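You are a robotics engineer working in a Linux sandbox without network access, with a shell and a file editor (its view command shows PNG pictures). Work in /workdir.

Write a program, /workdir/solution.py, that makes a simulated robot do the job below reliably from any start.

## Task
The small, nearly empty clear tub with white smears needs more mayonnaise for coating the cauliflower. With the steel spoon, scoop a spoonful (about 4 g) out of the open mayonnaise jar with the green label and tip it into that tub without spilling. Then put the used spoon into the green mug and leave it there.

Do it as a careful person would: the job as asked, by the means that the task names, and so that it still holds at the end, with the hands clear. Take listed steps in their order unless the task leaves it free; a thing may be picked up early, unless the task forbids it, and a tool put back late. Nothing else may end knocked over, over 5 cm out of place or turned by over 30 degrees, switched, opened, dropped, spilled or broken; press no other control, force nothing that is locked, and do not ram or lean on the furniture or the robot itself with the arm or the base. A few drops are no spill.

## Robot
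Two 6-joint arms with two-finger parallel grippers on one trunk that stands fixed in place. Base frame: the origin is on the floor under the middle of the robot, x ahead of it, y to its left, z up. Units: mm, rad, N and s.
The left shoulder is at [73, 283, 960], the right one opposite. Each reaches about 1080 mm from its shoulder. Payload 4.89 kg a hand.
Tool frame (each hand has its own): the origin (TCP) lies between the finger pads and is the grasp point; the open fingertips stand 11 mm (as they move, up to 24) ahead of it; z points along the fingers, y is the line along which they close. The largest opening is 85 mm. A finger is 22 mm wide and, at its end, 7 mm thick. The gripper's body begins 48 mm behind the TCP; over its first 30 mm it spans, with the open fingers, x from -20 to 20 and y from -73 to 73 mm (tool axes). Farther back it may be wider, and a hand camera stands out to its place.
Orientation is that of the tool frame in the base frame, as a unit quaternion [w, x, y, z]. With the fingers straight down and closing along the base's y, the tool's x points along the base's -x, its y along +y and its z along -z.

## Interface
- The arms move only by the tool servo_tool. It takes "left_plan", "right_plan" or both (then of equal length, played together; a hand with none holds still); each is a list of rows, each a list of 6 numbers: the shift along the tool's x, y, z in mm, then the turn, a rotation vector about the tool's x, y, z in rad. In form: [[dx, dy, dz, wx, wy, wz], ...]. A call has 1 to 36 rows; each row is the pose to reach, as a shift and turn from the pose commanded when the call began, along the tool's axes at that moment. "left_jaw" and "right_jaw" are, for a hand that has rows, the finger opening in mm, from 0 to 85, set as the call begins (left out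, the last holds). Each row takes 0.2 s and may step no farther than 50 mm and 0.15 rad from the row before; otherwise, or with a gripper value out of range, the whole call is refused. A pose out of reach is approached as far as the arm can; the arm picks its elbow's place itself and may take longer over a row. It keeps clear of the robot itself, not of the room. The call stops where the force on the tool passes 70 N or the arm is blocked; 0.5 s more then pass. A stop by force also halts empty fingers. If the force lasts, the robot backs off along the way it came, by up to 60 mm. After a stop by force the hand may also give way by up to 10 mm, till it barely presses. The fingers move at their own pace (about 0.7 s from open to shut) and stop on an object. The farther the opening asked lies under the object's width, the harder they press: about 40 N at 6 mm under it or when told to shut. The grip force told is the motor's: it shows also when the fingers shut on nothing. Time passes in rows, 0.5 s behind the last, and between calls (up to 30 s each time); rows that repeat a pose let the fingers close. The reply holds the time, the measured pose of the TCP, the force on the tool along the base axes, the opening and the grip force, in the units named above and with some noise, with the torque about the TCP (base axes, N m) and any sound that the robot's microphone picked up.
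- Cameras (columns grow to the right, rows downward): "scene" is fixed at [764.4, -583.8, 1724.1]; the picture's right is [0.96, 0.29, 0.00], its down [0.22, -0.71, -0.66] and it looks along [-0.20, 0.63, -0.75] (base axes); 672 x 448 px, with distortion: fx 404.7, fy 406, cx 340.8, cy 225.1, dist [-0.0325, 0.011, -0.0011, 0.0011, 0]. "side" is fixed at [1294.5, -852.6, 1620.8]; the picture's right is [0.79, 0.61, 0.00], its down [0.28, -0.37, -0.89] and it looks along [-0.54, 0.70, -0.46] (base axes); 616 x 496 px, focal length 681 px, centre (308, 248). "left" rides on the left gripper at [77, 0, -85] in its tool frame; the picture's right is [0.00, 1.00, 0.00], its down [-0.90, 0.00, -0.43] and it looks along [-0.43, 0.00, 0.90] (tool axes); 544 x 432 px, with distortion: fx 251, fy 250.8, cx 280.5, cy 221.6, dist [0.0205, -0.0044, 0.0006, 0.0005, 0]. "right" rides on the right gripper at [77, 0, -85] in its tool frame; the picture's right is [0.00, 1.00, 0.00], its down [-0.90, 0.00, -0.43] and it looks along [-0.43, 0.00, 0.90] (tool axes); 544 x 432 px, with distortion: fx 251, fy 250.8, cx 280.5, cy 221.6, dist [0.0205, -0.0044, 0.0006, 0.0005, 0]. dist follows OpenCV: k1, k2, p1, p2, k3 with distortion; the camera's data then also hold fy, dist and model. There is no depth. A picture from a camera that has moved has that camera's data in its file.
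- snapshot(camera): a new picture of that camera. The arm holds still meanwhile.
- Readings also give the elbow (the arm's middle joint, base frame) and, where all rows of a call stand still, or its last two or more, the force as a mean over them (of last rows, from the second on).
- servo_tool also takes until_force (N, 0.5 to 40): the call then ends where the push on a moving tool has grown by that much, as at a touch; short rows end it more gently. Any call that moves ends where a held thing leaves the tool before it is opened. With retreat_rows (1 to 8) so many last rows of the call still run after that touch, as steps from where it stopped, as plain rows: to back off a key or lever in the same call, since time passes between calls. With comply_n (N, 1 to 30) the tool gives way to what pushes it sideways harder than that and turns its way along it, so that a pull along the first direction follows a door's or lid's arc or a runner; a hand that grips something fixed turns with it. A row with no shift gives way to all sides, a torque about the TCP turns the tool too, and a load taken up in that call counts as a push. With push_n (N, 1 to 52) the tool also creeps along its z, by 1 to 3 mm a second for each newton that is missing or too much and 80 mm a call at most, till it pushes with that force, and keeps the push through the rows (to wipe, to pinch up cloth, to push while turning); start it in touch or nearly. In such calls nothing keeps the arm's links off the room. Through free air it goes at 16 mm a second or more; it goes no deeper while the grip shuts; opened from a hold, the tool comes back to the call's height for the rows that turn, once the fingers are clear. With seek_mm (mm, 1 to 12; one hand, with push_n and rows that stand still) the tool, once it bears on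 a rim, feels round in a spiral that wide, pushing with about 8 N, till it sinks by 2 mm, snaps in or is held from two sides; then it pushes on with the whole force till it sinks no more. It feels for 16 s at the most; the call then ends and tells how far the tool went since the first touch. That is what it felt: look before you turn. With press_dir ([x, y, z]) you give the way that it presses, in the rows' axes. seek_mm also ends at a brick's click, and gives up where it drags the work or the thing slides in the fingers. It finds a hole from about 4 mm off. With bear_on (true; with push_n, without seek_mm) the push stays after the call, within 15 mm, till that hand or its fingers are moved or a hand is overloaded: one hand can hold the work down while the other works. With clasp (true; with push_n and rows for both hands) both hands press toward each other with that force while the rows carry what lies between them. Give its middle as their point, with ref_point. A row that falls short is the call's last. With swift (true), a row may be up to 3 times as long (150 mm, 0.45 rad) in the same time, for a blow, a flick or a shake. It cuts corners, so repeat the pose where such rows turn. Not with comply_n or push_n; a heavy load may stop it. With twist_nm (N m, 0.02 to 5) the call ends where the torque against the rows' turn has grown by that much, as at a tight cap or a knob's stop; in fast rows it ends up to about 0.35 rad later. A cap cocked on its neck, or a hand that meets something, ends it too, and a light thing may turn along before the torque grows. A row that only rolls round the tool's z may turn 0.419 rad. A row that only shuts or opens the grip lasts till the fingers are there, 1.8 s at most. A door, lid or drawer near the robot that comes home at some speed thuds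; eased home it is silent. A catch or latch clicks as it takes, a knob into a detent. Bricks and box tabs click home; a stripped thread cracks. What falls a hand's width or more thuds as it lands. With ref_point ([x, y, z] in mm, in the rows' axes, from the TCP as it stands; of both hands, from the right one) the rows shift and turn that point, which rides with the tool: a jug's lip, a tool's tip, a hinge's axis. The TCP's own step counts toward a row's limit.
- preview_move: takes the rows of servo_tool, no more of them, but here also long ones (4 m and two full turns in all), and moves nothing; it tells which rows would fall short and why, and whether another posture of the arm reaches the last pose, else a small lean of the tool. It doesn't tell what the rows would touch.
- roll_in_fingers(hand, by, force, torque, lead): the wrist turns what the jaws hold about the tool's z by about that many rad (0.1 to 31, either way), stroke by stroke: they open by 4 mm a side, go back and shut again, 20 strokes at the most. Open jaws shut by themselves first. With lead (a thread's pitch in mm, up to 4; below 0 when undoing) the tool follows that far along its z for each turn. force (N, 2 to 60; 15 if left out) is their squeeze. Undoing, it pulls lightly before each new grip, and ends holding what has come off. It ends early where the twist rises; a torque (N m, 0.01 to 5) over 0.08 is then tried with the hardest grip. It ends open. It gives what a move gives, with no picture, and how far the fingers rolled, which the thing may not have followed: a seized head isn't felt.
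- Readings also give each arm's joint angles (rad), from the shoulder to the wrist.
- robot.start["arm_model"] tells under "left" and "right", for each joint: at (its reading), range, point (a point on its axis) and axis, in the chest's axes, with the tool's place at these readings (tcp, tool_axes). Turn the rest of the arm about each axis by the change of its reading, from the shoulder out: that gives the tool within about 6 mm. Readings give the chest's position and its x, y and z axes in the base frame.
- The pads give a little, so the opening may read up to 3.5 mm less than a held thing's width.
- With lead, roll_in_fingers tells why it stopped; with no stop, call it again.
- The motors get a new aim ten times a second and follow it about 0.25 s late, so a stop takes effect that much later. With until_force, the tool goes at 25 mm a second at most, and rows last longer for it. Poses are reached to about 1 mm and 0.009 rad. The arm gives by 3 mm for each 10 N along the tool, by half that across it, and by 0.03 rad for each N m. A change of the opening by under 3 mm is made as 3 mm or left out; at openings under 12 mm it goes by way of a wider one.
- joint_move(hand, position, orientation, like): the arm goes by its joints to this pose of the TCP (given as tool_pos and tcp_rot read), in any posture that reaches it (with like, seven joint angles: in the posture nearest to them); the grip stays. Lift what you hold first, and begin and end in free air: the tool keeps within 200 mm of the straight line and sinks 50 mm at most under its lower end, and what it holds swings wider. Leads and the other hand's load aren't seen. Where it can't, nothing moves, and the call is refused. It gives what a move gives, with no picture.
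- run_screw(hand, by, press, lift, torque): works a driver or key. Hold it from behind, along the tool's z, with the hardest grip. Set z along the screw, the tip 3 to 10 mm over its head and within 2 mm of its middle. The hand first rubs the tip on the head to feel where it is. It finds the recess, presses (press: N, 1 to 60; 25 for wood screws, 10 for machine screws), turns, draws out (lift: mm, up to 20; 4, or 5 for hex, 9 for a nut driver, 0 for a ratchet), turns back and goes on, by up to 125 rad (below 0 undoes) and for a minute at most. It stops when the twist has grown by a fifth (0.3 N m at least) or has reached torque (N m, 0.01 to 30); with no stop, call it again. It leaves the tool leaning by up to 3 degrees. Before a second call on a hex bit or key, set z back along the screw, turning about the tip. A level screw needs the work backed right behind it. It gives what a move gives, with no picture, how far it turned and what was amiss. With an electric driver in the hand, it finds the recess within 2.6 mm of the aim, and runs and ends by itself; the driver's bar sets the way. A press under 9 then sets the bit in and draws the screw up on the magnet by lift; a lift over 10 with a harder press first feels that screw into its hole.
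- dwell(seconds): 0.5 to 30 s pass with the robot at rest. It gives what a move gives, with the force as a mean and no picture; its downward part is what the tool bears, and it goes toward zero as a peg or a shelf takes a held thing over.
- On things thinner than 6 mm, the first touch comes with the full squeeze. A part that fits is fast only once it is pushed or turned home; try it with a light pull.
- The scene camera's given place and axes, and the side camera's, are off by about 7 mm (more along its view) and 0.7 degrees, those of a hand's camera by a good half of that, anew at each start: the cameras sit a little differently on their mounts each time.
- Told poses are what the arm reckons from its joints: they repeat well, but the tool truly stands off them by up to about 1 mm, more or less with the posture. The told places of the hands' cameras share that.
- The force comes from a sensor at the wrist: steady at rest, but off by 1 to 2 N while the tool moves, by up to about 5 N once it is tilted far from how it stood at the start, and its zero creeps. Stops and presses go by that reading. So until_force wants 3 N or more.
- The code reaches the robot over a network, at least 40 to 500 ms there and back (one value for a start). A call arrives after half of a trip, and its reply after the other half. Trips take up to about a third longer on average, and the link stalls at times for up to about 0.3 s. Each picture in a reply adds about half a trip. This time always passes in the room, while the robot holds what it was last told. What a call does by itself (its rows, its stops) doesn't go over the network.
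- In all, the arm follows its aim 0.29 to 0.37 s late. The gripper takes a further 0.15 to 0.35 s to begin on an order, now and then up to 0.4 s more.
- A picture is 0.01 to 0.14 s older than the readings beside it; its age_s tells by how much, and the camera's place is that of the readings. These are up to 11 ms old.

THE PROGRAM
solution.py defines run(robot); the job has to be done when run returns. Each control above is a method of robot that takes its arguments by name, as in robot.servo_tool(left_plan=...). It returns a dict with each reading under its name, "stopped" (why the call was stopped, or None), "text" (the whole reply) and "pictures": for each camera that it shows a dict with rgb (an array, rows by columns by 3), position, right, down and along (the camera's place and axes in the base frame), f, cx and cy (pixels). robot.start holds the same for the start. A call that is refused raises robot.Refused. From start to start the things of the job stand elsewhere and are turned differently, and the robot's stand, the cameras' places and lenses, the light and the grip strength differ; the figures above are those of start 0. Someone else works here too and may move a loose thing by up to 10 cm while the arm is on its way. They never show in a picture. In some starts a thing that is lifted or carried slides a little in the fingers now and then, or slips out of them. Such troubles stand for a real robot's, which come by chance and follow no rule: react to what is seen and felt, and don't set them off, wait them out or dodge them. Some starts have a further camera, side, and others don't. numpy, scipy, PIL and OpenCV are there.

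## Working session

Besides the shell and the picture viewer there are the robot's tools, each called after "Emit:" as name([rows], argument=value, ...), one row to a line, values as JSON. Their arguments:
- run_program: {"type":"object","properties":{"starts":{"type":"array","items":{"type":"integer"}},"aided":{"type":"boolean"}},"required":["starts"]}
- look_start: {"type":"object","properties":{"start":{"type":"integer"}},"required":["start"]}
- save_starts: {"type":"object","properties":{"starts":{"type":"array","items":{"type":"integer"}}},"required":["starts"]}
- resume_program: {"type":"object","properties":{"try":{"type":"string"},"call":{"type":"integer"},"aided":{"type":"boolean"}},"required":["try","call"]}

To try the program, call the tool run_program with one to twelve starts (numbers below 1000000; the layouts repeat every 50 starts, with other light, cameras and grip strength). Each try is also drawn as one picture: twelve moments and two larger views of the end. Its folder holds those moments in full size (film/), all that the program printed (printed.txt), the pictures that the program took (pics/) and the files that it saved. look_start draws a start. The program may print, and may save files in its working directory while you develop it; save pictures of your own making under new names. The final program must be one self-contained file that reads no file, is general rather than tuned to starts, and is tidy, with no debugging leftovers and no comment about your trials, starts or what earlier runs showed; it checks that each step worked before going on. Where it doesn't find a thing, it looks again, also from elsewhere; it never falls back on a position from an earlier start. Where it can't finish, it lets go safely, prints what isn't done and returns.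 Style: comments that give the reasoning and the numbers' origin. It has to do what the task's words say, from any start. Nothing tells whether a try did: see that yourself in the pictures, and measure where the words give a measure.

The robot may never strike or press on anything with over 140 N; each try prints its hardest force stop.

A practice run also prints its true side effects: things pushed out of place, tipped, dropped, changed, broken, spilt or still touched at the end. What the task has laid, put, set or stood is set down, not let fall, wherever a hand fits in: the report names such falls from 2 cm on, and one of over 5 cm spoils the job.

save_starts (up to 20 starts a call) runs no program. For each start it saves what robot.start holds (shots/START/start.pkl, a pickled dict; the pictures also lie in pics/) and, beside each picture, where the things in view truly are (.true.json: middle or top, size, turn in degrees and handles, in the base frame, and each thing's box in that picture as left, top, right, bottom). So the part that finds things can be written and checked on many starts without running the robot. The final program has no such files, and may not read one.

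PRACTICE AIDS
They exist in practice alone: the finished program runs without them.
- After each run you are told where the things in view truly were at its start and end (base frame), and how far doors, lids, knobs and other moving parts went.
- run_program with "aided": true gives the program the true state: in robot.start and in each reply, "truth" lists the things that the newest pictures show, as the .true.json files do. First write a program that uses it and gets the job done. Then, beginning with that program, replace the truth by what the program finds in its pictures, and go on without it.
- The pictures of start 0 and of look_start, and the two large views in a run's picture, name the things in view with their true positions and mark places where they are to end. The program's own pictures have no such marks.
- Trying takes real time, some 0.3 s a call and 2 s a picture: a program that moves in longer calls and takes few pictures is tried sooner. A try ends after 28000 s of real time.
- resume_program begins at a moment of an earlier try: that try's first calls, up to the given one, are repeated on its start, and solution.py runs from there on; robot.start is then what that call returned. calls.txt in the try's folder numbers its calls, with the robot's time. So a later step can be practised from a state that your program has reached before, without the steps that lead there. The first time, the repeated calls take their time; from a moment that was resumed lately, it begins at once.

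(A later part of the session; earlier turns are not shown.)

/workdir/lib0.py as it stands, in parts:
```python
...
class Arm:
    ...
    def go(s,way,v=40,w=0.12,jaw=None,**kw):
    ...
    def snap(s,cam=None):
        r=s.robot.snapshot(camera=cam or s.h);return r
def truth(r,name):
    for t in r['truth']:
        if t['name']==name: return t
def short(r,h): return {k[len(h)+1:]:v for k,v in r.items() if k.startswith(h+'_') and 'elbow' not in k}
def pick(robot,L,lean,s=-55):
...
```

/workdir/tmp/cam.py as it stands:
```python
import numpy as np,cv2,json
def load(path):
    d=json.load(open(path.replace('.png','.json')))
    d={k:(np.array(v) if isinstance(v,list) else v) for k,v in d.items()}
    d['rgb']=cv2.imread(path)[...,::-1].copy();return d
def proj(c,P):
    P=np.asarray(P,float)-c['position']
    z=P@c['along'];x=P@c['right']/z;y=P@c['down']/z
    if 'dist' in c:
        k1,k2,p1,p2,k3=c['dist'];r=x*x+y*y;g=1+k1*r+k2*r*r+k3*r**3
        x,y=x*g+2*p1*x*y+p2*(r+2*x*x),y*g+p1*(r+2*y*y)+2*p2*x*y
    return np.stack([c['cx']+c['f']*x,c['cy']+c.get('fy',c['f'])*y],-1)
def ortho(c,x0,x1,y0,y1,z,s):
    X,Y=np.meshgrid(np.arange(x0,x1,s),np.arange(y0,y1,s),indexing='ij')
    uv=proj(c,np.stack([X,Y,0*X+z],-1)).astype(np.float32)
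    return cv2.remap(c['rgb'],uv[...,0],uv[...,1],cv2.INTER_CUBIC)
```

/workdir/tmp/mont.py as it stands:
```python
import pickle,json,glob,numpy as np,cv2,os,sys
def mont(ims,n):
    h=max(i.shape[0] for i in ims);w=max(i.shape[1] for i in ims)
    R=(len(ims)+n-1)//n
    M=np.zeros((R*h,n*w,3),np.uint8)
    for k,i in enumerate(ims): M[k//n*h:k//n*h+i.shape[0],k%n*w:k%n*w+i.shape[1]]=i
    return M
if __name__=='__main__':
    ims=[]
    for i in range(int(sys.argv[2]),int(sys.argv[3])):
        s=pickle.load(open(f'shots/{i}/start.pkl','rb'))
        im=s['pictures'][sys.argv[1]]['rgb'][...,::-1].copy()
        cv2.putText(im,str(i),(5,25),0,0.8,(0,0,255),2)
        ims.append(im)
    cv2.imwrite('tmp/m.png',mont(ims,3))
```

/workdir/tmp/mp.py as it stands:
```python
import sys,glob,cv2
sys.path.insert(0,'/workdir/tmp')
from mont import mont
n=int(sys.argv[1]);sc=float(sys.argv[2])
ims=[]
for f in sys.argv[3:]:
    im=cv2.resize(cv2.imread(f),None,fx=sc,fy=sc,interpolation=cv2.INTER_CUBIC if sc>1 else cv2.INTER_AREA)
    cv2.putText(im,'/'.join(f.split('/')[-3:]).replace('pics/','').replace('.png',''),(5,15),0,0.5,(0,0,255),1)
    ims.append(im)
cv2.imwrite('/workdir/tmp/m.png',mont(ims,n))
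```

View /workdir/tmp/m.png

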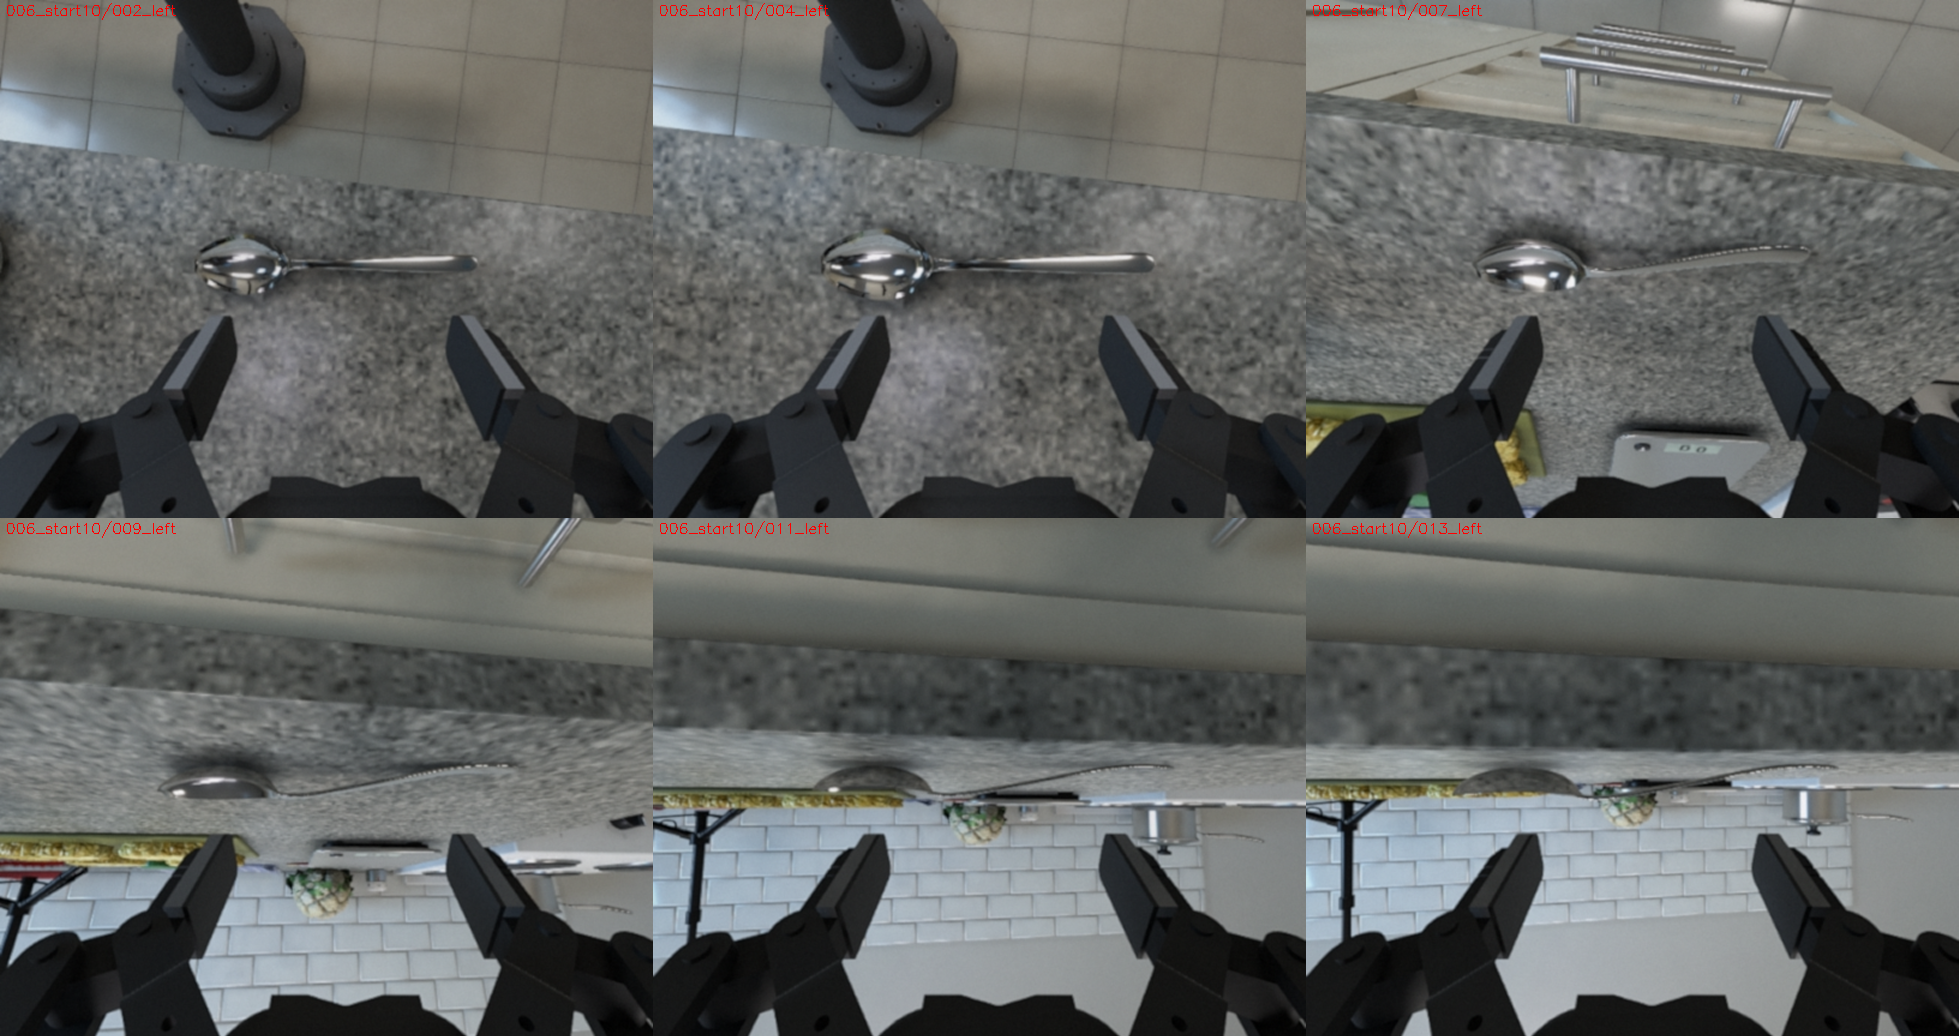

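```bash
cd /workdir; cat > tmp/t.py <<'E'
import sys;sys.path.insert(0,'tmp')
from cam import *
from mont import mont
ims=[]
yaw=np.radians(-83);d=np.array([np.cos(yaw),np.sin(yaw),0]);n=np.cross([0,0,1],d);c0=np.array([638,428,900.])
S=8
for k,ax in [('004',n),('011',np.array([0,0,1.])),('013',np.array([0,0,1.]))]:
    c=load(f'runs/006_start10/pics/{k}_left.png')
    s,t=np.meshgrid(np.arange(-110,110,1/S),np.arange(30,-30,-1/S))
    P=c0+s[...,None]*d+t[...,None]*ax
    if k=='004': P[...,2]+=np.interp(s,[-95,-70,20,35,95],[2,2,17,15,14])
    uv=proj(c,P).astype(np.float32)
    im=cv2.remap(c['rgb'][...,::-1].copy(),uv[...,0],uv[...,1],cv2.INTER_CUBIC)
    im=np.clip(im*1.4,0,255).astype(np.uint8)
    for a in range(-110,110,10):
        for b in range(-30,30,5): cv2.circle(im,((a+110)*S,(30-b)*S),2 if a%50 or b else 4,(0,0,255),-1)
    ims.append(im)
cv2.imwrite('tmp/m.png',mont(ims,1))
E
python3 tmp/t.py
```

```text
(no output)
```

View /workdir/tmp/m.png

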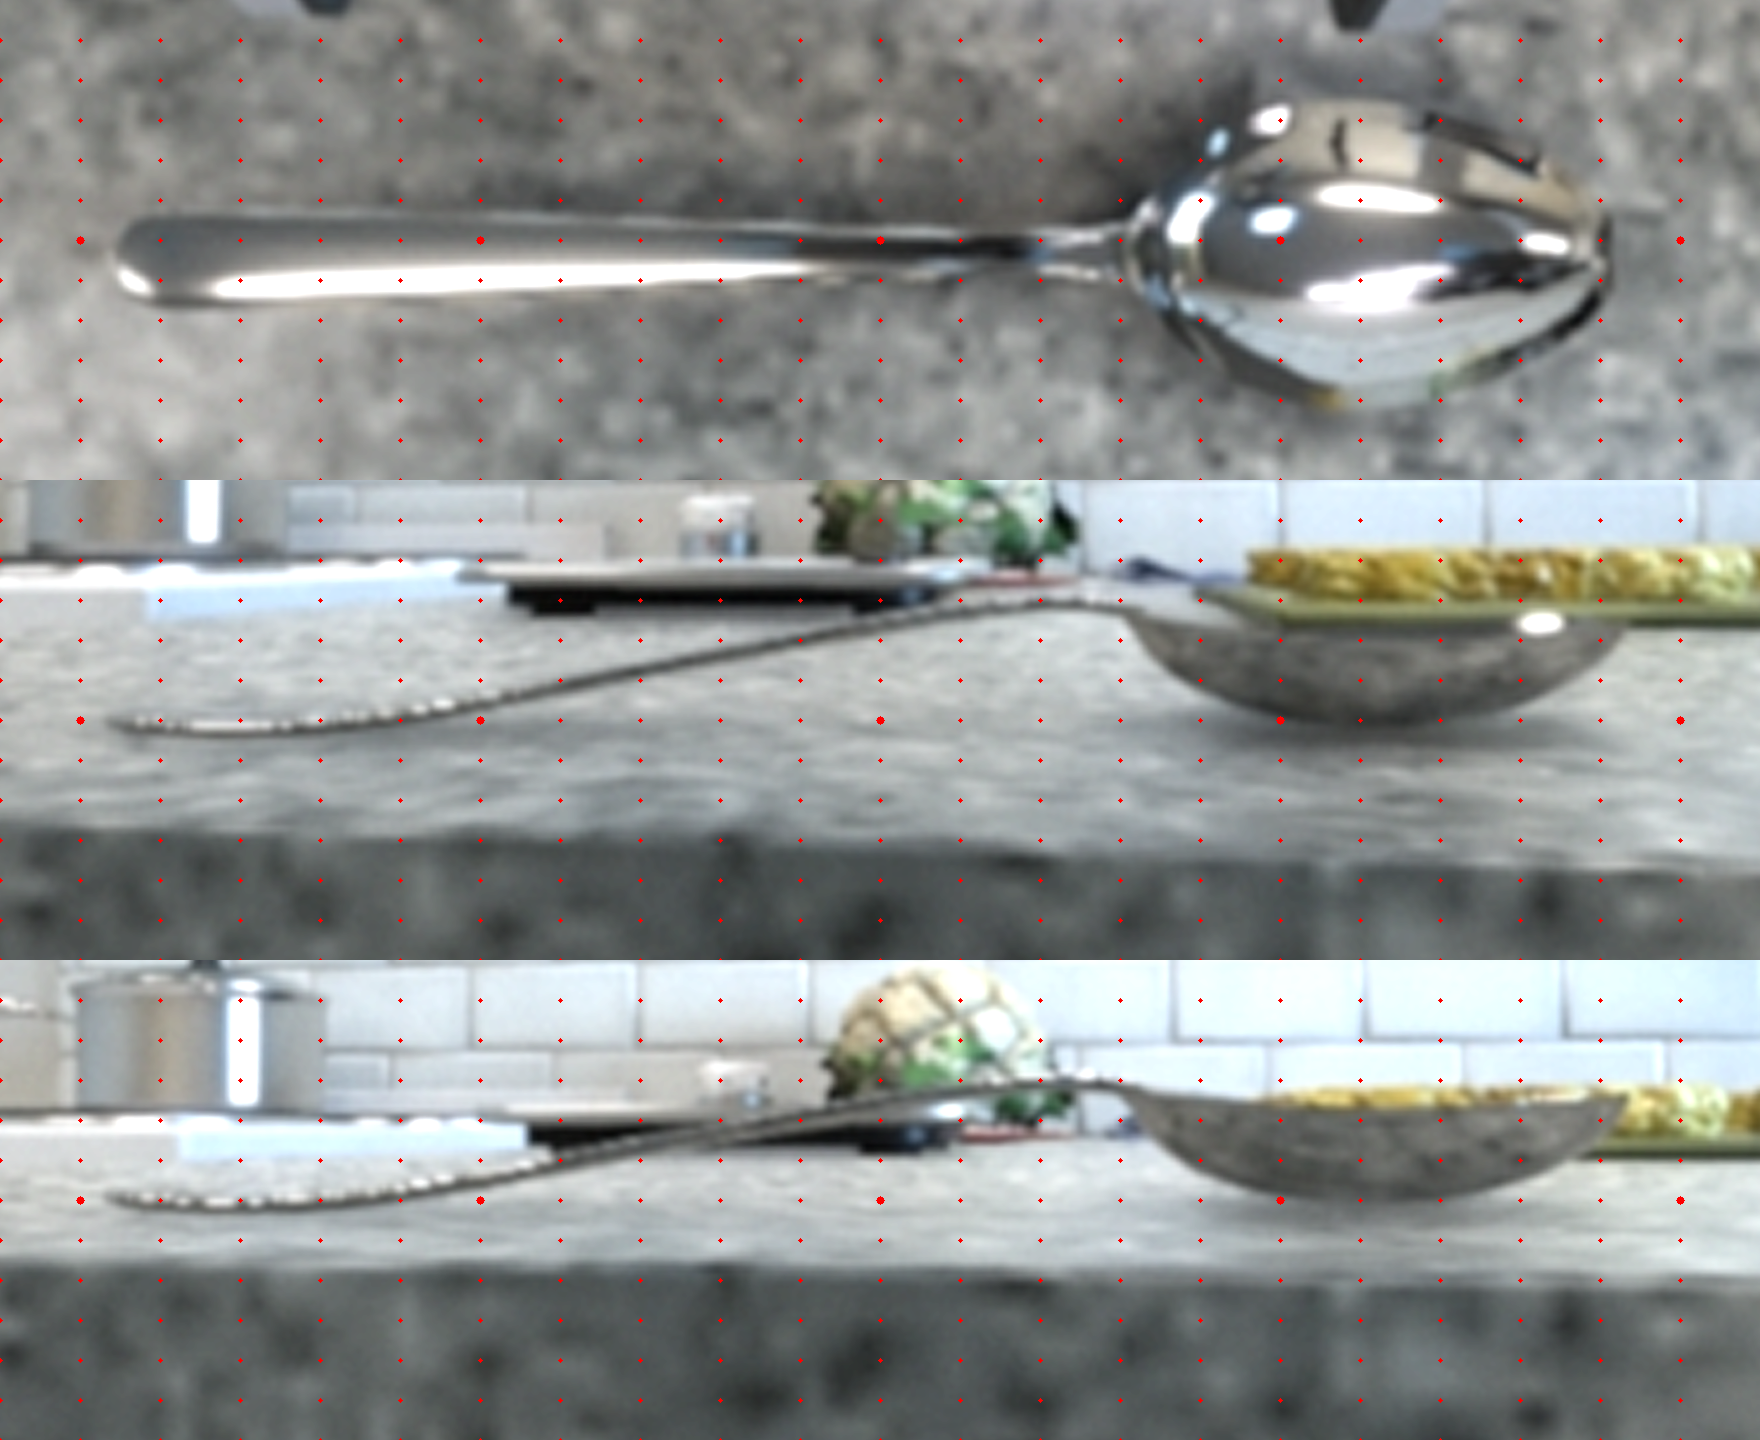

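```bash
cd /workdir; cat >> lib0.py <<'E'
HS=[-94.5,-90,-80,-70,-60,-50,-40,-30,-20,-10,0,10,20,27,32,35,40,50,60,70,80,90,94.5]
HZ=[2,1.6,1,1.3,2.3,3.6,5.5,7.6,9.8,12,13.8,15.5,16.6,16.5,15,14.3,13.7,13,13,13,13,13,13]
HW=[0,5,6,5.9,5.7,5.3,5,4.6,4.1,3.6,3.1,2.8,3,3.3,4.5,8.5,12.5,18,19.5,18.5,14,6.5,0]
def spoon_pts():
    P=[]
    for s in np.r_[np.arange(-94.5,94,2.),94.5]:
        z=np.interp(s,HS,HZ);w=np.interp(s,HS,HW)
        dep=13*max(0,1-((s-63.3)/31.3)**2)**0.75
        for u in np.linspace(-1,1,7): P.append([s,u*w,z-dep*(1-u*u)**0.75])
    return np.array(P)
SP=spoon_pts();BOWL=np.array([63.,0,13]);TIP=np.array([94.5,0,13])
def sframe(head,pitch,roll=0): return Rot.from_euler('ZYX',[head,pitch,roll]).as_matrix()
def jar_fit(pitch,zb):
    """best offset of the bowl's middle along the heading, and the largest radius; zb rel. rim"""
    Q=(SP-BOWL)@sframe(0,pitch).T+[0,0,zb]
    Q=Q[Q[:,2]<3]
    if not len(Q): return 0,0
    o=np.arange(-30,30,.25)
    r=np.hypot(Q[None,:,0]+o[:,None],Q[None,:,1]).max(1)
    return o[r.argmin()],r.min()
E
cat > tmp/t.py <<'E'
exec(open('lib0.py').read())
for zb in [10,5,0,-5,-10,-15,-20,-25,-30,-35,-40,-45,-50,-60]:
    print(zb,' '.join('%d:%5.1f/%4.1f'%(p,*jar_fit(np.radians(p),zb)) for p in [10,20,30,35,40,45,50,55,60,70]))
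E
python3 tmp/t.py
```

```text
10 10: -6.2/23.5 20: -8.0/21.6 30: -7.8/19.5 35: -7.0/18.8 40: -6.5/17.6 45: -6.2/17.0 50: -6.0/16.9 55: -6.0/16.9 60: -4.2/17.8 70: -3.0/17.8
5 10: -4.2/26.9 20: -4.8/24.9 30: -5.0/22.3 35: -4.8/21.1 40: -4.5/19.8 45: -3.8/18.8 50: -3.0/18.8 55: -1.5/19.0 60: -1.2/18.9 70: -0.8/19.0
0 10: -1.8/29.4 20: -2.8/27.0 30: -3.0/24.3 35: -3.0/22.8 40: -2.8/21.4 45: -2.2/20.0 50: -0.8/19.7 55:  1.2/19.4 60:  0.8/19.4 70:  0.5/19.4
-5 10:  0.0/31.0 20: -1.5/28.3 30: -2.0/25.4 35: -2.0/23.8 40: -1.8/22.4 45: -1.2/21.0 50: -0.5/19.7 55:  1.2/19.4 60:  1.8/19.4 70:  1.2/19.4
-10 10: 29.8/111.8 20: -0.2/29.4 30: -1.0/26.3 35: -1.2/24.7 40: -0.8/23.4 45: -0.8/21.6 50: -0.5/19.9 55:  1.2/19.4 60:  1.8/19.4 70:  1.2/19.4
-15 10: 29.8/127.3 20:  4.2/33.9 30: -0.2/27.0 35: -0.8/25.2 40: -0.8/23.6 45: -0.5/21.9 50: -0.2/20.1 55:  1.2/19.4 60:  1.8/19.4 70:  1.2/19.4
-20 10: 29.8/127.3 20: 16.0/45.6 30:  2.8/30.0 35:  0.2/26.1 40: -0.5/23.7 45: -0.5/21.9 50: -0.2/20.1 55:  1.2/19.4 60:  1.8/19.4 70:  1.2/19.4
-25 10: 29.8/127.3 20: 29.8/68.3 30:  7.2/34.5 35:  4.0/29.8 40:  1.2/25.4 45:  0.2/22.7 50: -0.2/20.1 55:  1.2/19.4 60:  1.8/19.4 70:  1.2/19.4
-30 10: 29.8/127.3 20: 29.8/92.1 30: 13.8/41.0 35:  8.5/34.3 40:  5.2/29.4 45:  2.2/24.8 50:  1.2/21.7 55:  1.2/19.4 60:  1.8/19.4 70:  1.2/19.4
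-35 10: 29.8/127.3 20: 29.8/109.4 30: 21.5/48.8 35: 14.0/39.8 40:  8.5/32.8 45:  5.5/27.8 50:  3.2/23.6 55:  2.0/20.3 60:  1.8/19.4 70:  1.2/19.4
-40 10: 29.8/127.3 20: 29.8/120.2 30: 29.2/56.6 35: 19.5/45.3 40: 13.0/37.1 45:  8.8/31.0 50:  6.2/26.5 55:  4.0/22.2 60:  2.0/19.4 70:  1.2/19.4
-45 10: 29.8/127.3 20: 29.8/122.0 30: 29.8/71.6 35: 25.2/51.1 40: 17.5/41.6 45: 12.8/35.1 50:  9.2/29.6 55:  6.0/24.3 60:  4.5/20.4 70:  1.2/19.4
-50 10: 29.8/127.3 20: 29.8/122.0 30: 29.8/82.8 35: 29.8/57.7 40: 22.0/46.1 45: 16.2/38.5 50: 11.8/32.0 55:  9.0/27.1 60:  6.5/22.3 70:  1.2/19.4
-60 10: 29.8/127.3 20: 29.8/122.0 30: 29.8/102.3 35: 29.8/77.8 40: 29.8/58.2 45: 24.0/46.3 50: 18.0/38.4 55: 14.0/32.3 60: 10.5/26.3 70:  3.0/19.5
```

```bash
cd /workdir; cat >> lib0.py <<'E'
def tool_for(G,b,S,pt=BOWL):
    R=S@G[1].T
    return np.array(b,float)-S@pt-R@G[0],R
E
cat > e4.py <<'E'
def run(robot):
    L=Arm(robot,'left');Rr=Arm(robot,'right')
    Rr.go([([300,-450,1250],Rr.R)])
    G=pick(robot,L,np.radians(35),-28)
    head=np.radians(-60);d=np.array([np.cos(head),np.sin(head),0])
    L.go([(L.p+[0,0,130],L.R)],v=20)
    if L.r['stopped']: return
    def show():
        r=robot.dwell(seconds=1.5);print(short(r,'left'))
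        r=L.snap();print(truth(r,'spoon'));robot.snapshot(camera='side');return r
    jar=np.array(truth(robot.start,'vegan mayonnaise jar')['centre'])+[0,0,63]
    def at(pitch,zb): return tool_for(G,jar+d*jar_fit(np.radians(pitch),min(zb,-5))[0]+[0,0,zb],sframe(head,np.radians(pitch)))
    for k in range(2):
        L.go([at(55,50)],v=25)
        r=show();jar=np.array(truth(r,'vegan mayonnaise jar')['centre'])+[0,0,63]
    L.go([at(55,0),at(55,-42)],v=6,until_force=6);show()
    L.go([at(50,-36),at(42,-28),at(35,-20)],v=5,w=.04);show()
    L.go([at(32,-10),at(28,0),at(12,10),at(0,25)],v=5,w=.05);r=show()
    tub=np.array(truth(r,'mayonnaise tub')['centre'])
    L.go([tool_for(G,[tub[0],tub[1],1060],sframe(head,0))],v=15);r=show()
    tub=np.array(truth(r,'mayonnaise tub')['centre'])
    for p in [30,50,70,90]:
        L.go([tool_for(G,[tub[0],tub[1],975],sframe(head,np.radians(p)))],v=10,w=.08);r=show()
    robot.dwell(seconds=10);show()
    L.go([tool_for(G,[tub[0]-50,tub[1]+50,1075],sframe(head,np.radians(40)))],v=10,w=.08);r=show()
E
cat lib0.py e4.py > solution.py
```

```text
(no output)
```

Emit:
run_program(starts=[10], aided=true)

```text
start 10: the program ran to its end; ended at 86 s after 58 calls; force stops 0; side effects: spoon is still touched; picture: runs/007_start10/film.png
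truly, at the start (base frame, mm): spoon middle [638.0, 428.0, 909.0], turned -83.0 degrees; vegan mayonnaise jar middle [665.0, 159.0, 963.0], turned 26.0 degrees; mayonnaise tub middle [670.0, -18.0, 920.0], turned 17.0 degrees; mug middle [628.0, -212.0, 947.0], turned 122.0 degrees
truly, at the end (base frame, mm): spoon middle [592.0, 79.0, 1110.0], turned -59.0 degrees; vegan mayonnaise jar middle [665.0, 159.0, 963.0], turned 26.0 degrees; mayonnaise tub middle [670.0, -18.0, 920.0], turned 17.0 degrees; mug middle [628.0, -212.0, 947.0], turned 122.0 degrees; narrow cauliflower slice middle [900.0, 118.0, 915.0], turned -82.0 degrees; big cauliflower slice middle [897.0, 260.0, 915.0], turned 82.0 degrees; mayonnaise-coated cauliflower slice middle [935.0, -39.0, 908.0], turned -84.0 degrees; chopping board middle [947.0, 188.0, 903.0], turned -90.0 degrees
truly, parts that move: top left drawer unit drawer slides from 0 (shut) to 475 (open) mm: 0 at the start, 0 to 0 on the way, 0 at the end; kitchen scale tare button slides from 0 (shut) to 2 (open) mm: -0 at the start, -0 to -0 on the way, -0 at the end; second left drawer unit drawer slides from 0 (shut) to 475 (open) mm: 0 at the start, 0 to 0 on the way, 0 at the end; cooker oven dial turns from 0 (shut) to 260 (open) degrees: 0 at the start, 0 to 0 on the way, 0 at the end
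gles': [0.36, 0.401, 0.0, 1.379, 1.852, 1.515, 2.454]}
{'name': 'spoon', 'centre': [639.0, 35.0, 1000.0], 'size': [189.0, 39.0, 18.0], 'yaw': -60.0, 'tilt': 38, 'foot_top_z': [934.0, 1067.0], 'handles': [[628.0, 53.0, 1016.0]]}
{'tool_pos': [644.6, 24.9, 1057.6], 'tcp_rot': [-0.068, 0.858, -0.497, -0.109], 'ft_force': [-0.8, -0.5, -1.7], 'mean force': [-0.88, -0.7, -1.74], 'torque': [0.11, -0.11, -0.04], 'opening': 9.1, 'grasp_force': 26.8, 'joint angles': [0.456, 0.656, 0.0, 0.874, 1.319, 1.723, 2.564]}
{'name': 'spoon', 'centre': [645.0, 24.0, 1020.0], 'size': [189.0, 39.0, 18.0], 'yaw': -59.0, 'tilt': 58, 'foot_top_z': [934.0, 1105.0], 'handles': [[638.0, 36.0, 1042.0]]}
{'tool_pos': [656.0, 6.0, 1066.4], 'tcp_rot': [-0.123, 0.838, -0.486, -0.214], 'ft_force': [-1.8, -1.2, -1.8], 'mean force': [-1.86, -1.46, -1.82], 'torque': [0.24, -0.19, -0.15], 'opening': 9.1, 'grasp_force': 26.5, 'joint angles': [0.504, 1.037, 0.0, 0.155, 0.757, 1.822, 2.649]}
{'name': 'spoon', 'centre': [652.0, 13.0, 1029.0], 'size': [189.0, 39.0, 18.0], 'yaw': -60.0, 'tilt': 72, 'foot_top_z': [936.0, 1122.0], 'handles': [[648.0, 20.0, 1054.0]]}
{'tool_pos': [656.0, 6.0, 1066.2], 'tcp_rot': [-0.126, 0.836, -0.487, -0.218], 'ft_force': [-1.7, -1.6, -2.2], 'mean force': [-1.49, -1.59, -2.09], 'torque': [0.3, -0.16, -0.16], 'opening': 9.1, 'grasp_force': 26.6, 'joint angles': [0.506, 1.091, 0.0, 0.047, 0.691, 1.826, 2.653]}
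{'name': 'spoon', 'centre': [652.0, 13.0, 1029.0], 'size': [189.0, 39.0, 18.0], 'yaw': -60.0, 'tilt': 73, 'foot_top_z': [936.0, 1122.0], 'handles': [[648.0, 20.0, 1054.0]]}
{'tool_pos': [656.0, 6.0, 1066.2], 'tcp_rot': [-0.126, 0.836, -0.487, -0.218], 'ft_force': [-1.5, -1.7, -2.3], 'mean force': [-1.49, -1.6, -2.22], 'torque': [0.33, -0.13, -0.14], 'opening': 9.1, 'grasp_force': 26.8, 'joint angles': [0.506, 1.091, 0.0, 0.047, 0.691, 1.826, 2.653]}
{'name': 'spoon', 'centre': [652.0, 13.0, 1029.0], 'size': [189.0, 39.0, 18.0], 'yaw': -60.0, 'tilt': 73, 'foot_top_z': [936.0, 1122.0], 'handles': [[648.0, 20.0, 1054.0]]}
{'tool_pos': [587.8, 86.0, 1147.4], 'tcp_rot': [-0.024, 0.866, -0.499, -0.035], 'ft_force': [0.0, -1.1, -1.5], 'mean force': [-0.13, -0.86, -1.6], 'torque': [0.17, -0.01, -0.02], 'opening': 9.1, 'grasp_force': 26.2, 'joint angles': [0.37, 0.328, 0.0, 1.159, 1.426, 1.628, 2.468]}
{'name': 'spoon', 'centre': [592.0, 79.0, 1110.0], 'size': [189.0, 39.0, 18.0], 'yaw': -59.0, 'tilt': 48, 'foot_top_z': [1033.0, 1188.0], 'handles': [[583.0, 95.0, 1130.0]]}
```

```bash
cd /workdir; d=$(ls -d runs/* | tail -1); python3 tmp/mp.py 4 0.9 $(ls $d/pics/*left.png | tail -12)
```

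```text
(no output)
```

View /workdir/tmp/m.png

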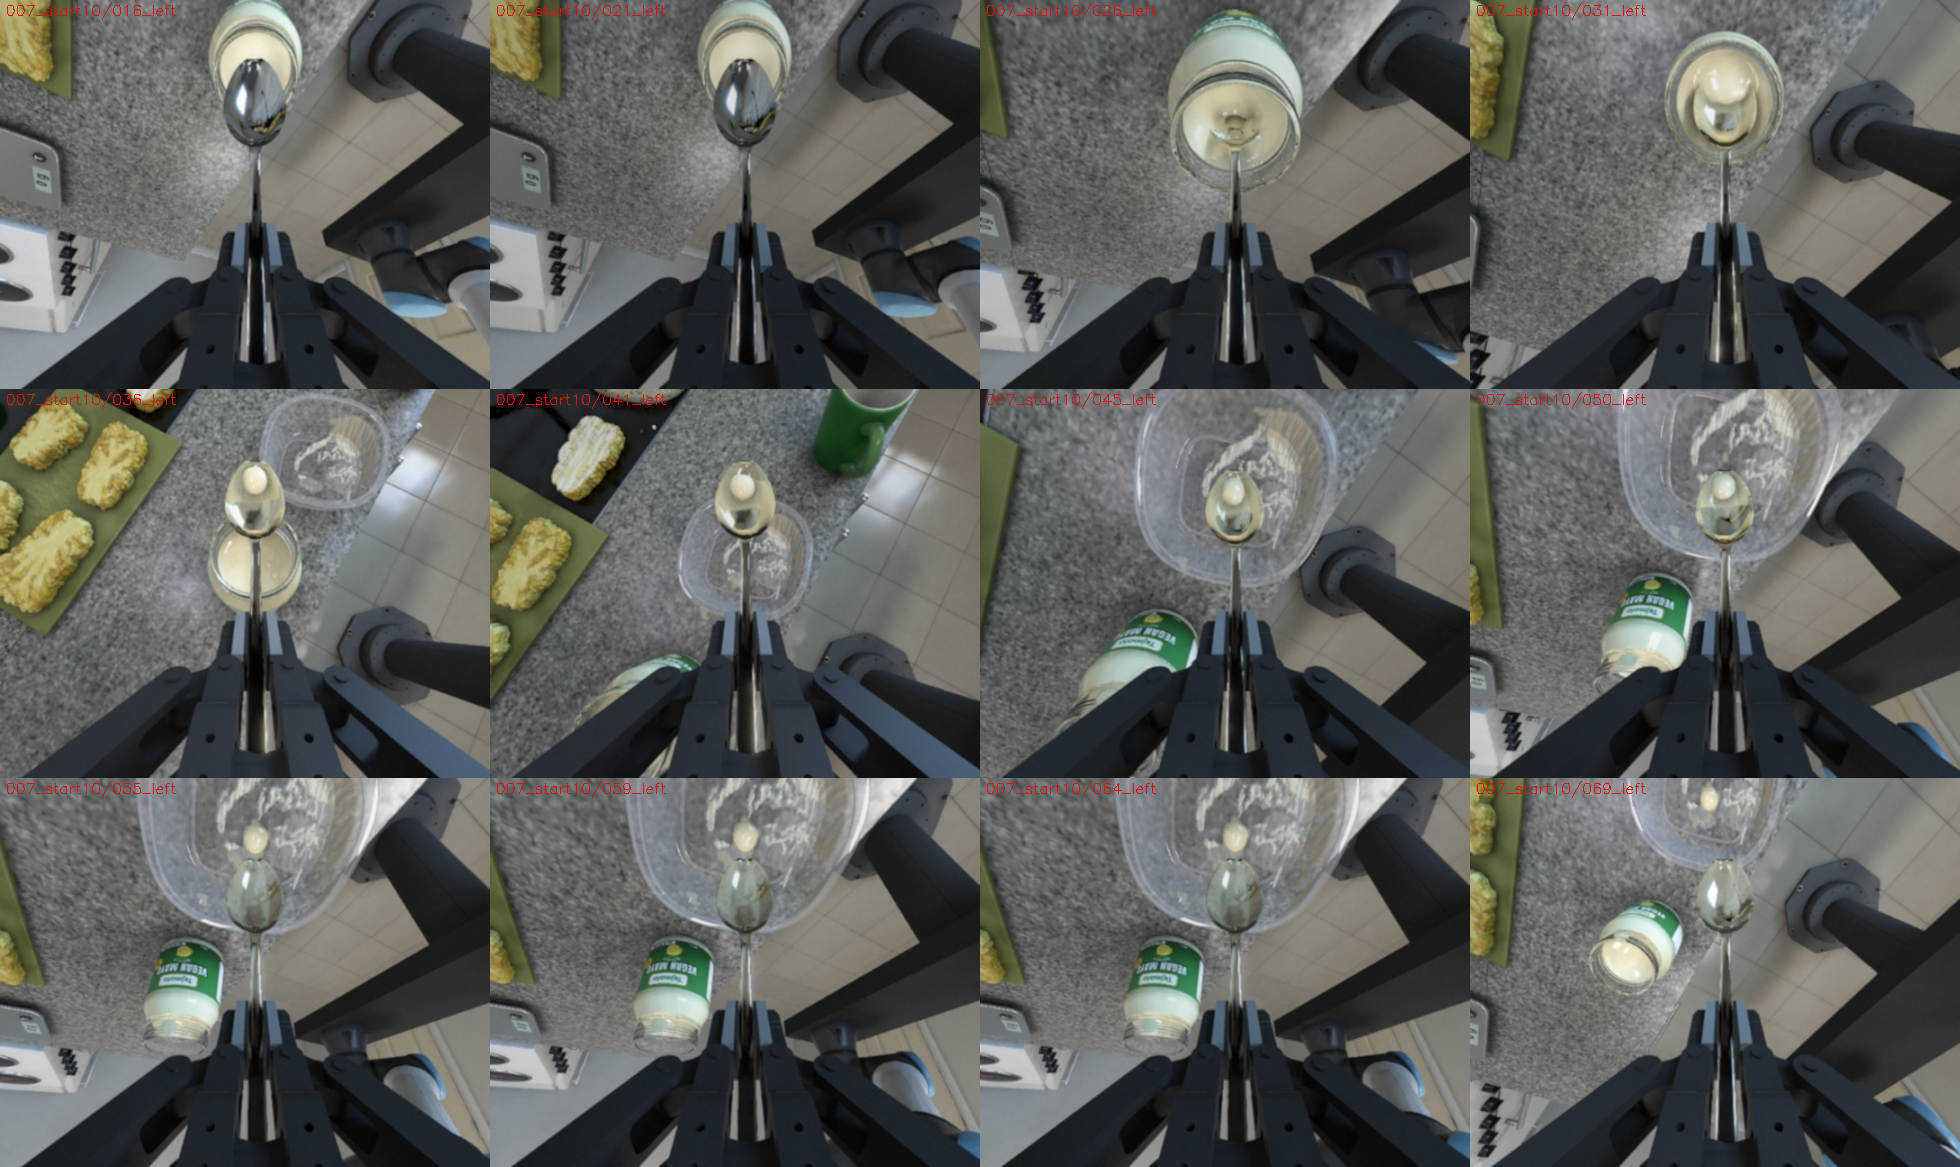

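```bash
cd /workdir; d=$(ls -d runs/* | tail -1); cut -c1-250 $d/printed.txt | sed "s/'size': \[189.0, 39.0, 18.0\], //; s/'joint.*//" | head -32; cat > tmp/t.py <<'E'
import sys,glob;sys.path.insert(0,'tmp')
from cam import *
from mont import mont
ims=[]
for f in sorted(glob.glob('runs/007_start10/pics/*left.png'))[-10:]:
    im=cv2.imread(f)[0:200,205:355]
    ims.append(cv2.resize(im,None,fx=2.6,fy=2.6,interpolation=cv2.INTER_CUBIC))
cv2.imwrite('tmp/m.png',mont(ims,5))
E
python3 tmp/t.py
```

```text
STOP stopped in row 11 (left hand): the force on the tool changed by as much as was asked; the commanded pose now lies on the row's line, as far along as the tool got
touch [-0.20814992 -0.71100997 -0.36898986]
[-0.10814992 -0.71100997  2.03101014] [1.1, -0.2, 0.3]
{'tool_pos': [633.8, 459.9, 927.9], 'tcp_rot': [0.198, 0.713, -0.632, 0.229], 'ft_force': [0.8, -0.1, 0.2], 'mean force': [1.03, -0.33, 0.22], 'torque': [0.05, 0.06, -0.08], 'opening': 9.6, 'grasp_force': 26.7, 
G (array([10.17072535, -0.07016763, 41.35470254]), array([[ 8.16629115e-01, -3.78847460e-03,  5.77150359e-01],
       [ 3.87339952e-04, -9.99974634e-01, -7.11199694e-03],
       [ 5.77162662e-01,  6.03141716e-03, -8.16606933e-01]]))
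{'name': 'spoon', 'centre': [638.0, 428.0, 949.0], 'yaw': -83.0, 'tilt': 1, 'foot_top_z': [939.0, 958.0], 'handles': [[634.0, 454.0, 948.0]]}
{'tool_pos': [645.6, 194.4, 1162.1], 'tcp_rot': [-0.087, 0.853, -0.494, -0.148], 'ft_force': [-0.8, -0.8, -2.2], 'mean force': [-1.02, -0.7, -2.26], 'torque': [0.19, -0.07, -0.07], 'opening': 9.6, 'grasp_force': 26.8, 
{'name': 'spoon', 'centre': [647.0, 192.0, 1125.0], 'yaw': -60.0, 'tilt': 55, 'foot_top_z': [1041.0, 1208.0], 'handles': [[639.0, 205.0, 1146.0]]}
{'tool_pos': [644.6, 194.6, 1161.9], 'tcp_rot': [-0.087, 0.853, -0.493, -0.148], 'ft_force': [-0.8, -0.7, -2.3], 'mean force': [-0.7, -0.72, -2.41], 'torque': [0.18, -0.07, -0.06], 'opening': 9.6, 'grasp_force': 26.8, 
{'name': 'spoon', 'centre': [646.0, 192.0, 1125.0], 'yaw': -60.0, 'tilt': 55, 'foot_top_z': [1041.0, 1208.0], 'handles': [[638.0, 205.0, 1146.0]]}
{'tool_pos': [646.0, 191.9, 1070.6], 'tcp_rot': [-0.089, 0.851, -0.497, -0.144], 'ft_force': [-1.0, -0.7, -1.2], 'mean force': [-1.06, -0.68, -1.28], 'torque': [0.12, -0.13, -0.05], 'opening': 9.6, 'grasp_force': 26.3, 
{'name': 'spoon', 'centre': [647.0, 189.0, 1033.0], 'yaw': -60.0, 'tilt': 55, 'foot_top_z': [950.0, 1117.0], 'handles': [[640.0, 203.0, 1055.0]]}
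{'tool_pos': [630.0, 217.9, 1073.2], 'tcp_rot': [-0.002, 0.866, -0.501, 0.004], 'ft_force': [-0.1, -0.6, -0.7], 'mean force': [-0.14, -0.48, -0.96], 'torque': [0.09, -0.02, -0.03], 'opening': 9.6, 'grasp_force': 27.2, 
{'name': 'spoon', 'centre': [638.0, 205.0, 1039.0], 'yaw': -60.0, 'tilt': 36, 'foot_top_z': [976.0, 1102.0], 'handles': [[627.0, 223.0, 1054.0]]}
{'tool_pos': [632.2, 216.2, 1066.1], 'tcp_rot': [0.15, 0.825, -0.477, 0.261], 'ft_force': [1.1, 0.4, 0.5], 'mean force': [1.0, 0.36, 0.65], 'torque': [0.03, 0.16, -0.13], 'opening': 9.6, 'grasp_force': 26.7, 
{'name': 'spoon', 'centre': [648.0, 188.0, 1044.0], 'yaw': -60.0, 'tilt': 6, 'foot_top_z': [1025.0, 1063.0], 'handles': [[635.0, 211.0, 1046.0]]}
{'tool_pos': [622.3, 63.8, 1074.1], 'tcp_rot': [0.146, 0.824, -0.478, 0.267], 'ft_force': [1.2, 0.5, 0.6], 'mean force': [1.24, 0.71, 0.35], 'torque': [0.04, 0.16, -0.16], 'opening': 9.6, 'grasp_force': 26.6, 
{'name': 'spoon', 'centre': [638.0, 36.0, 1052.0], 'yaw': -60.0, 'tilt': 6, 'foot_top_z': [1034.0, 1071.0], 'handles': [[625.0, 59.0, 1054.0]]}
{'tool_pos': [632.0, 47.3, 1035.5], 'tcp_rot': [0.021, 0.864, -0.501, 0.04], 'ft_force': [0.3, -0.2, -0.2], 'mean force': [0.23, -0.17, -0.2], 'torque': [0.05, 0.03, 0.0], 'opening': 9.1, 'grasp_force': 27.1, 
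{'name': 'spoon', 'centre': [639.0, 35.0, 1000.0], 'yaw': -60.0, 'tilt': 38, 'foot_top_z': [934.0, 1067.0], 'handles': [[628.0, 53.0, 1016.0]]}
{'tool_pos': [644.6, 24.9, 1057.6], 'tcp_rot': [-0.068, 0.858, -0.497, -0.109], 'ft_force': [-0.8, -0.5, -1.7], 'mean force': [-0.88, -0.7, -1.74], 'torque': [0.11, -0.11, -0.04], 'opening': 9.1, 'grasp_force': 26.8, 
{'name': 'spoon', 'centre': [645.0, 24.0, 1020.0], 'yaw': -59.0, 'tilt': 58, 'foot_top_z': [934.0, 1105.0], 'handles': [[638.0, 36.0, 1042.0]]}
{'tool_pos': [656.0, 6.0, 1066.4], 'tcp_rot': [-0.123, 0.838, -0.486, -0.214], 'ft_force': [-1.8, -1.2, -1.8], 'mean force': [-1.86, -1.46, -1.82], 'torque': [0.24, -0.19, -0.15], 'opening': 9.1, 'grasp_force': 26.5, 
{'name': 'spoon', 'centre': [652.0, 13.0, 1029.0], 'yaw': -60.0, 'tilt': 72, 'foot_top_z': [936.0, 1122.0], 'handles': [[648.0, 20.0, 1054.0]]}
{'tool_pos': [656.0, 6.0, 1066.2], 'tcp_rot': [-0.126, 0.836, -0.487, -0.218], 'ft_force': [-1.7, -1.6, -2.2], 'mean force': [-1.49, -1.59, -2.09], 'torque': [0.3, -0.16, -0.16], 'opening': 9.1, 'grasp_force': 26.6, 
{'name': 'spoon', 'centre': [652.0, 13.0, 1029.0], 'yaw': -60.0, 'tilt': 73, 'foot_top_z': [936.0, 1122.0], 'handles': [[648.0, 20.0, 1054.0]]}
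{'tool_pos': [656.0, 6.0, 1066.2], 'tcp_rot': [-0.126, 0.836, -0.487, -0.218], 'ft_force': [-1.5, -1.7, -2.3], 'mean force': [-1.49, -1.6, -2.22], 'torque': [0.33, -0.13, -0.14], 'opening': 9.1, 'grasp_force': 26.8, 
{'name': 'spoon', 'centre': [652.0, 13.0, 1029.0], 'yaw': -60.0, 'tilt': 73, 'foot_top_z': [936.0, 1122.0], 'handles': [[648.0, 20.0, 1054.0]]}
{'tool_pos': [587.8, 86.0, 1147.4], 'tcp_rot': [-0.024, 0.866, -0.499, -0.035], 'ft_force': [0.0, -1.1, -1.5], 'mean force': [-0.13, -0.86, -1.6], 'torque': [0.17, -0.01, -0.02], 'opening': 9.1, 'grasp_force': 26.2, 
{'name': 'spoon', 'centre': [592.0, 79.0, 1110.0], 'yaw': -59.0, 'tilt': 48, 'foot_top_z': [1033.0, 1188.0], 'handles': [[583.0, 95.0, 1130.0]]}
```

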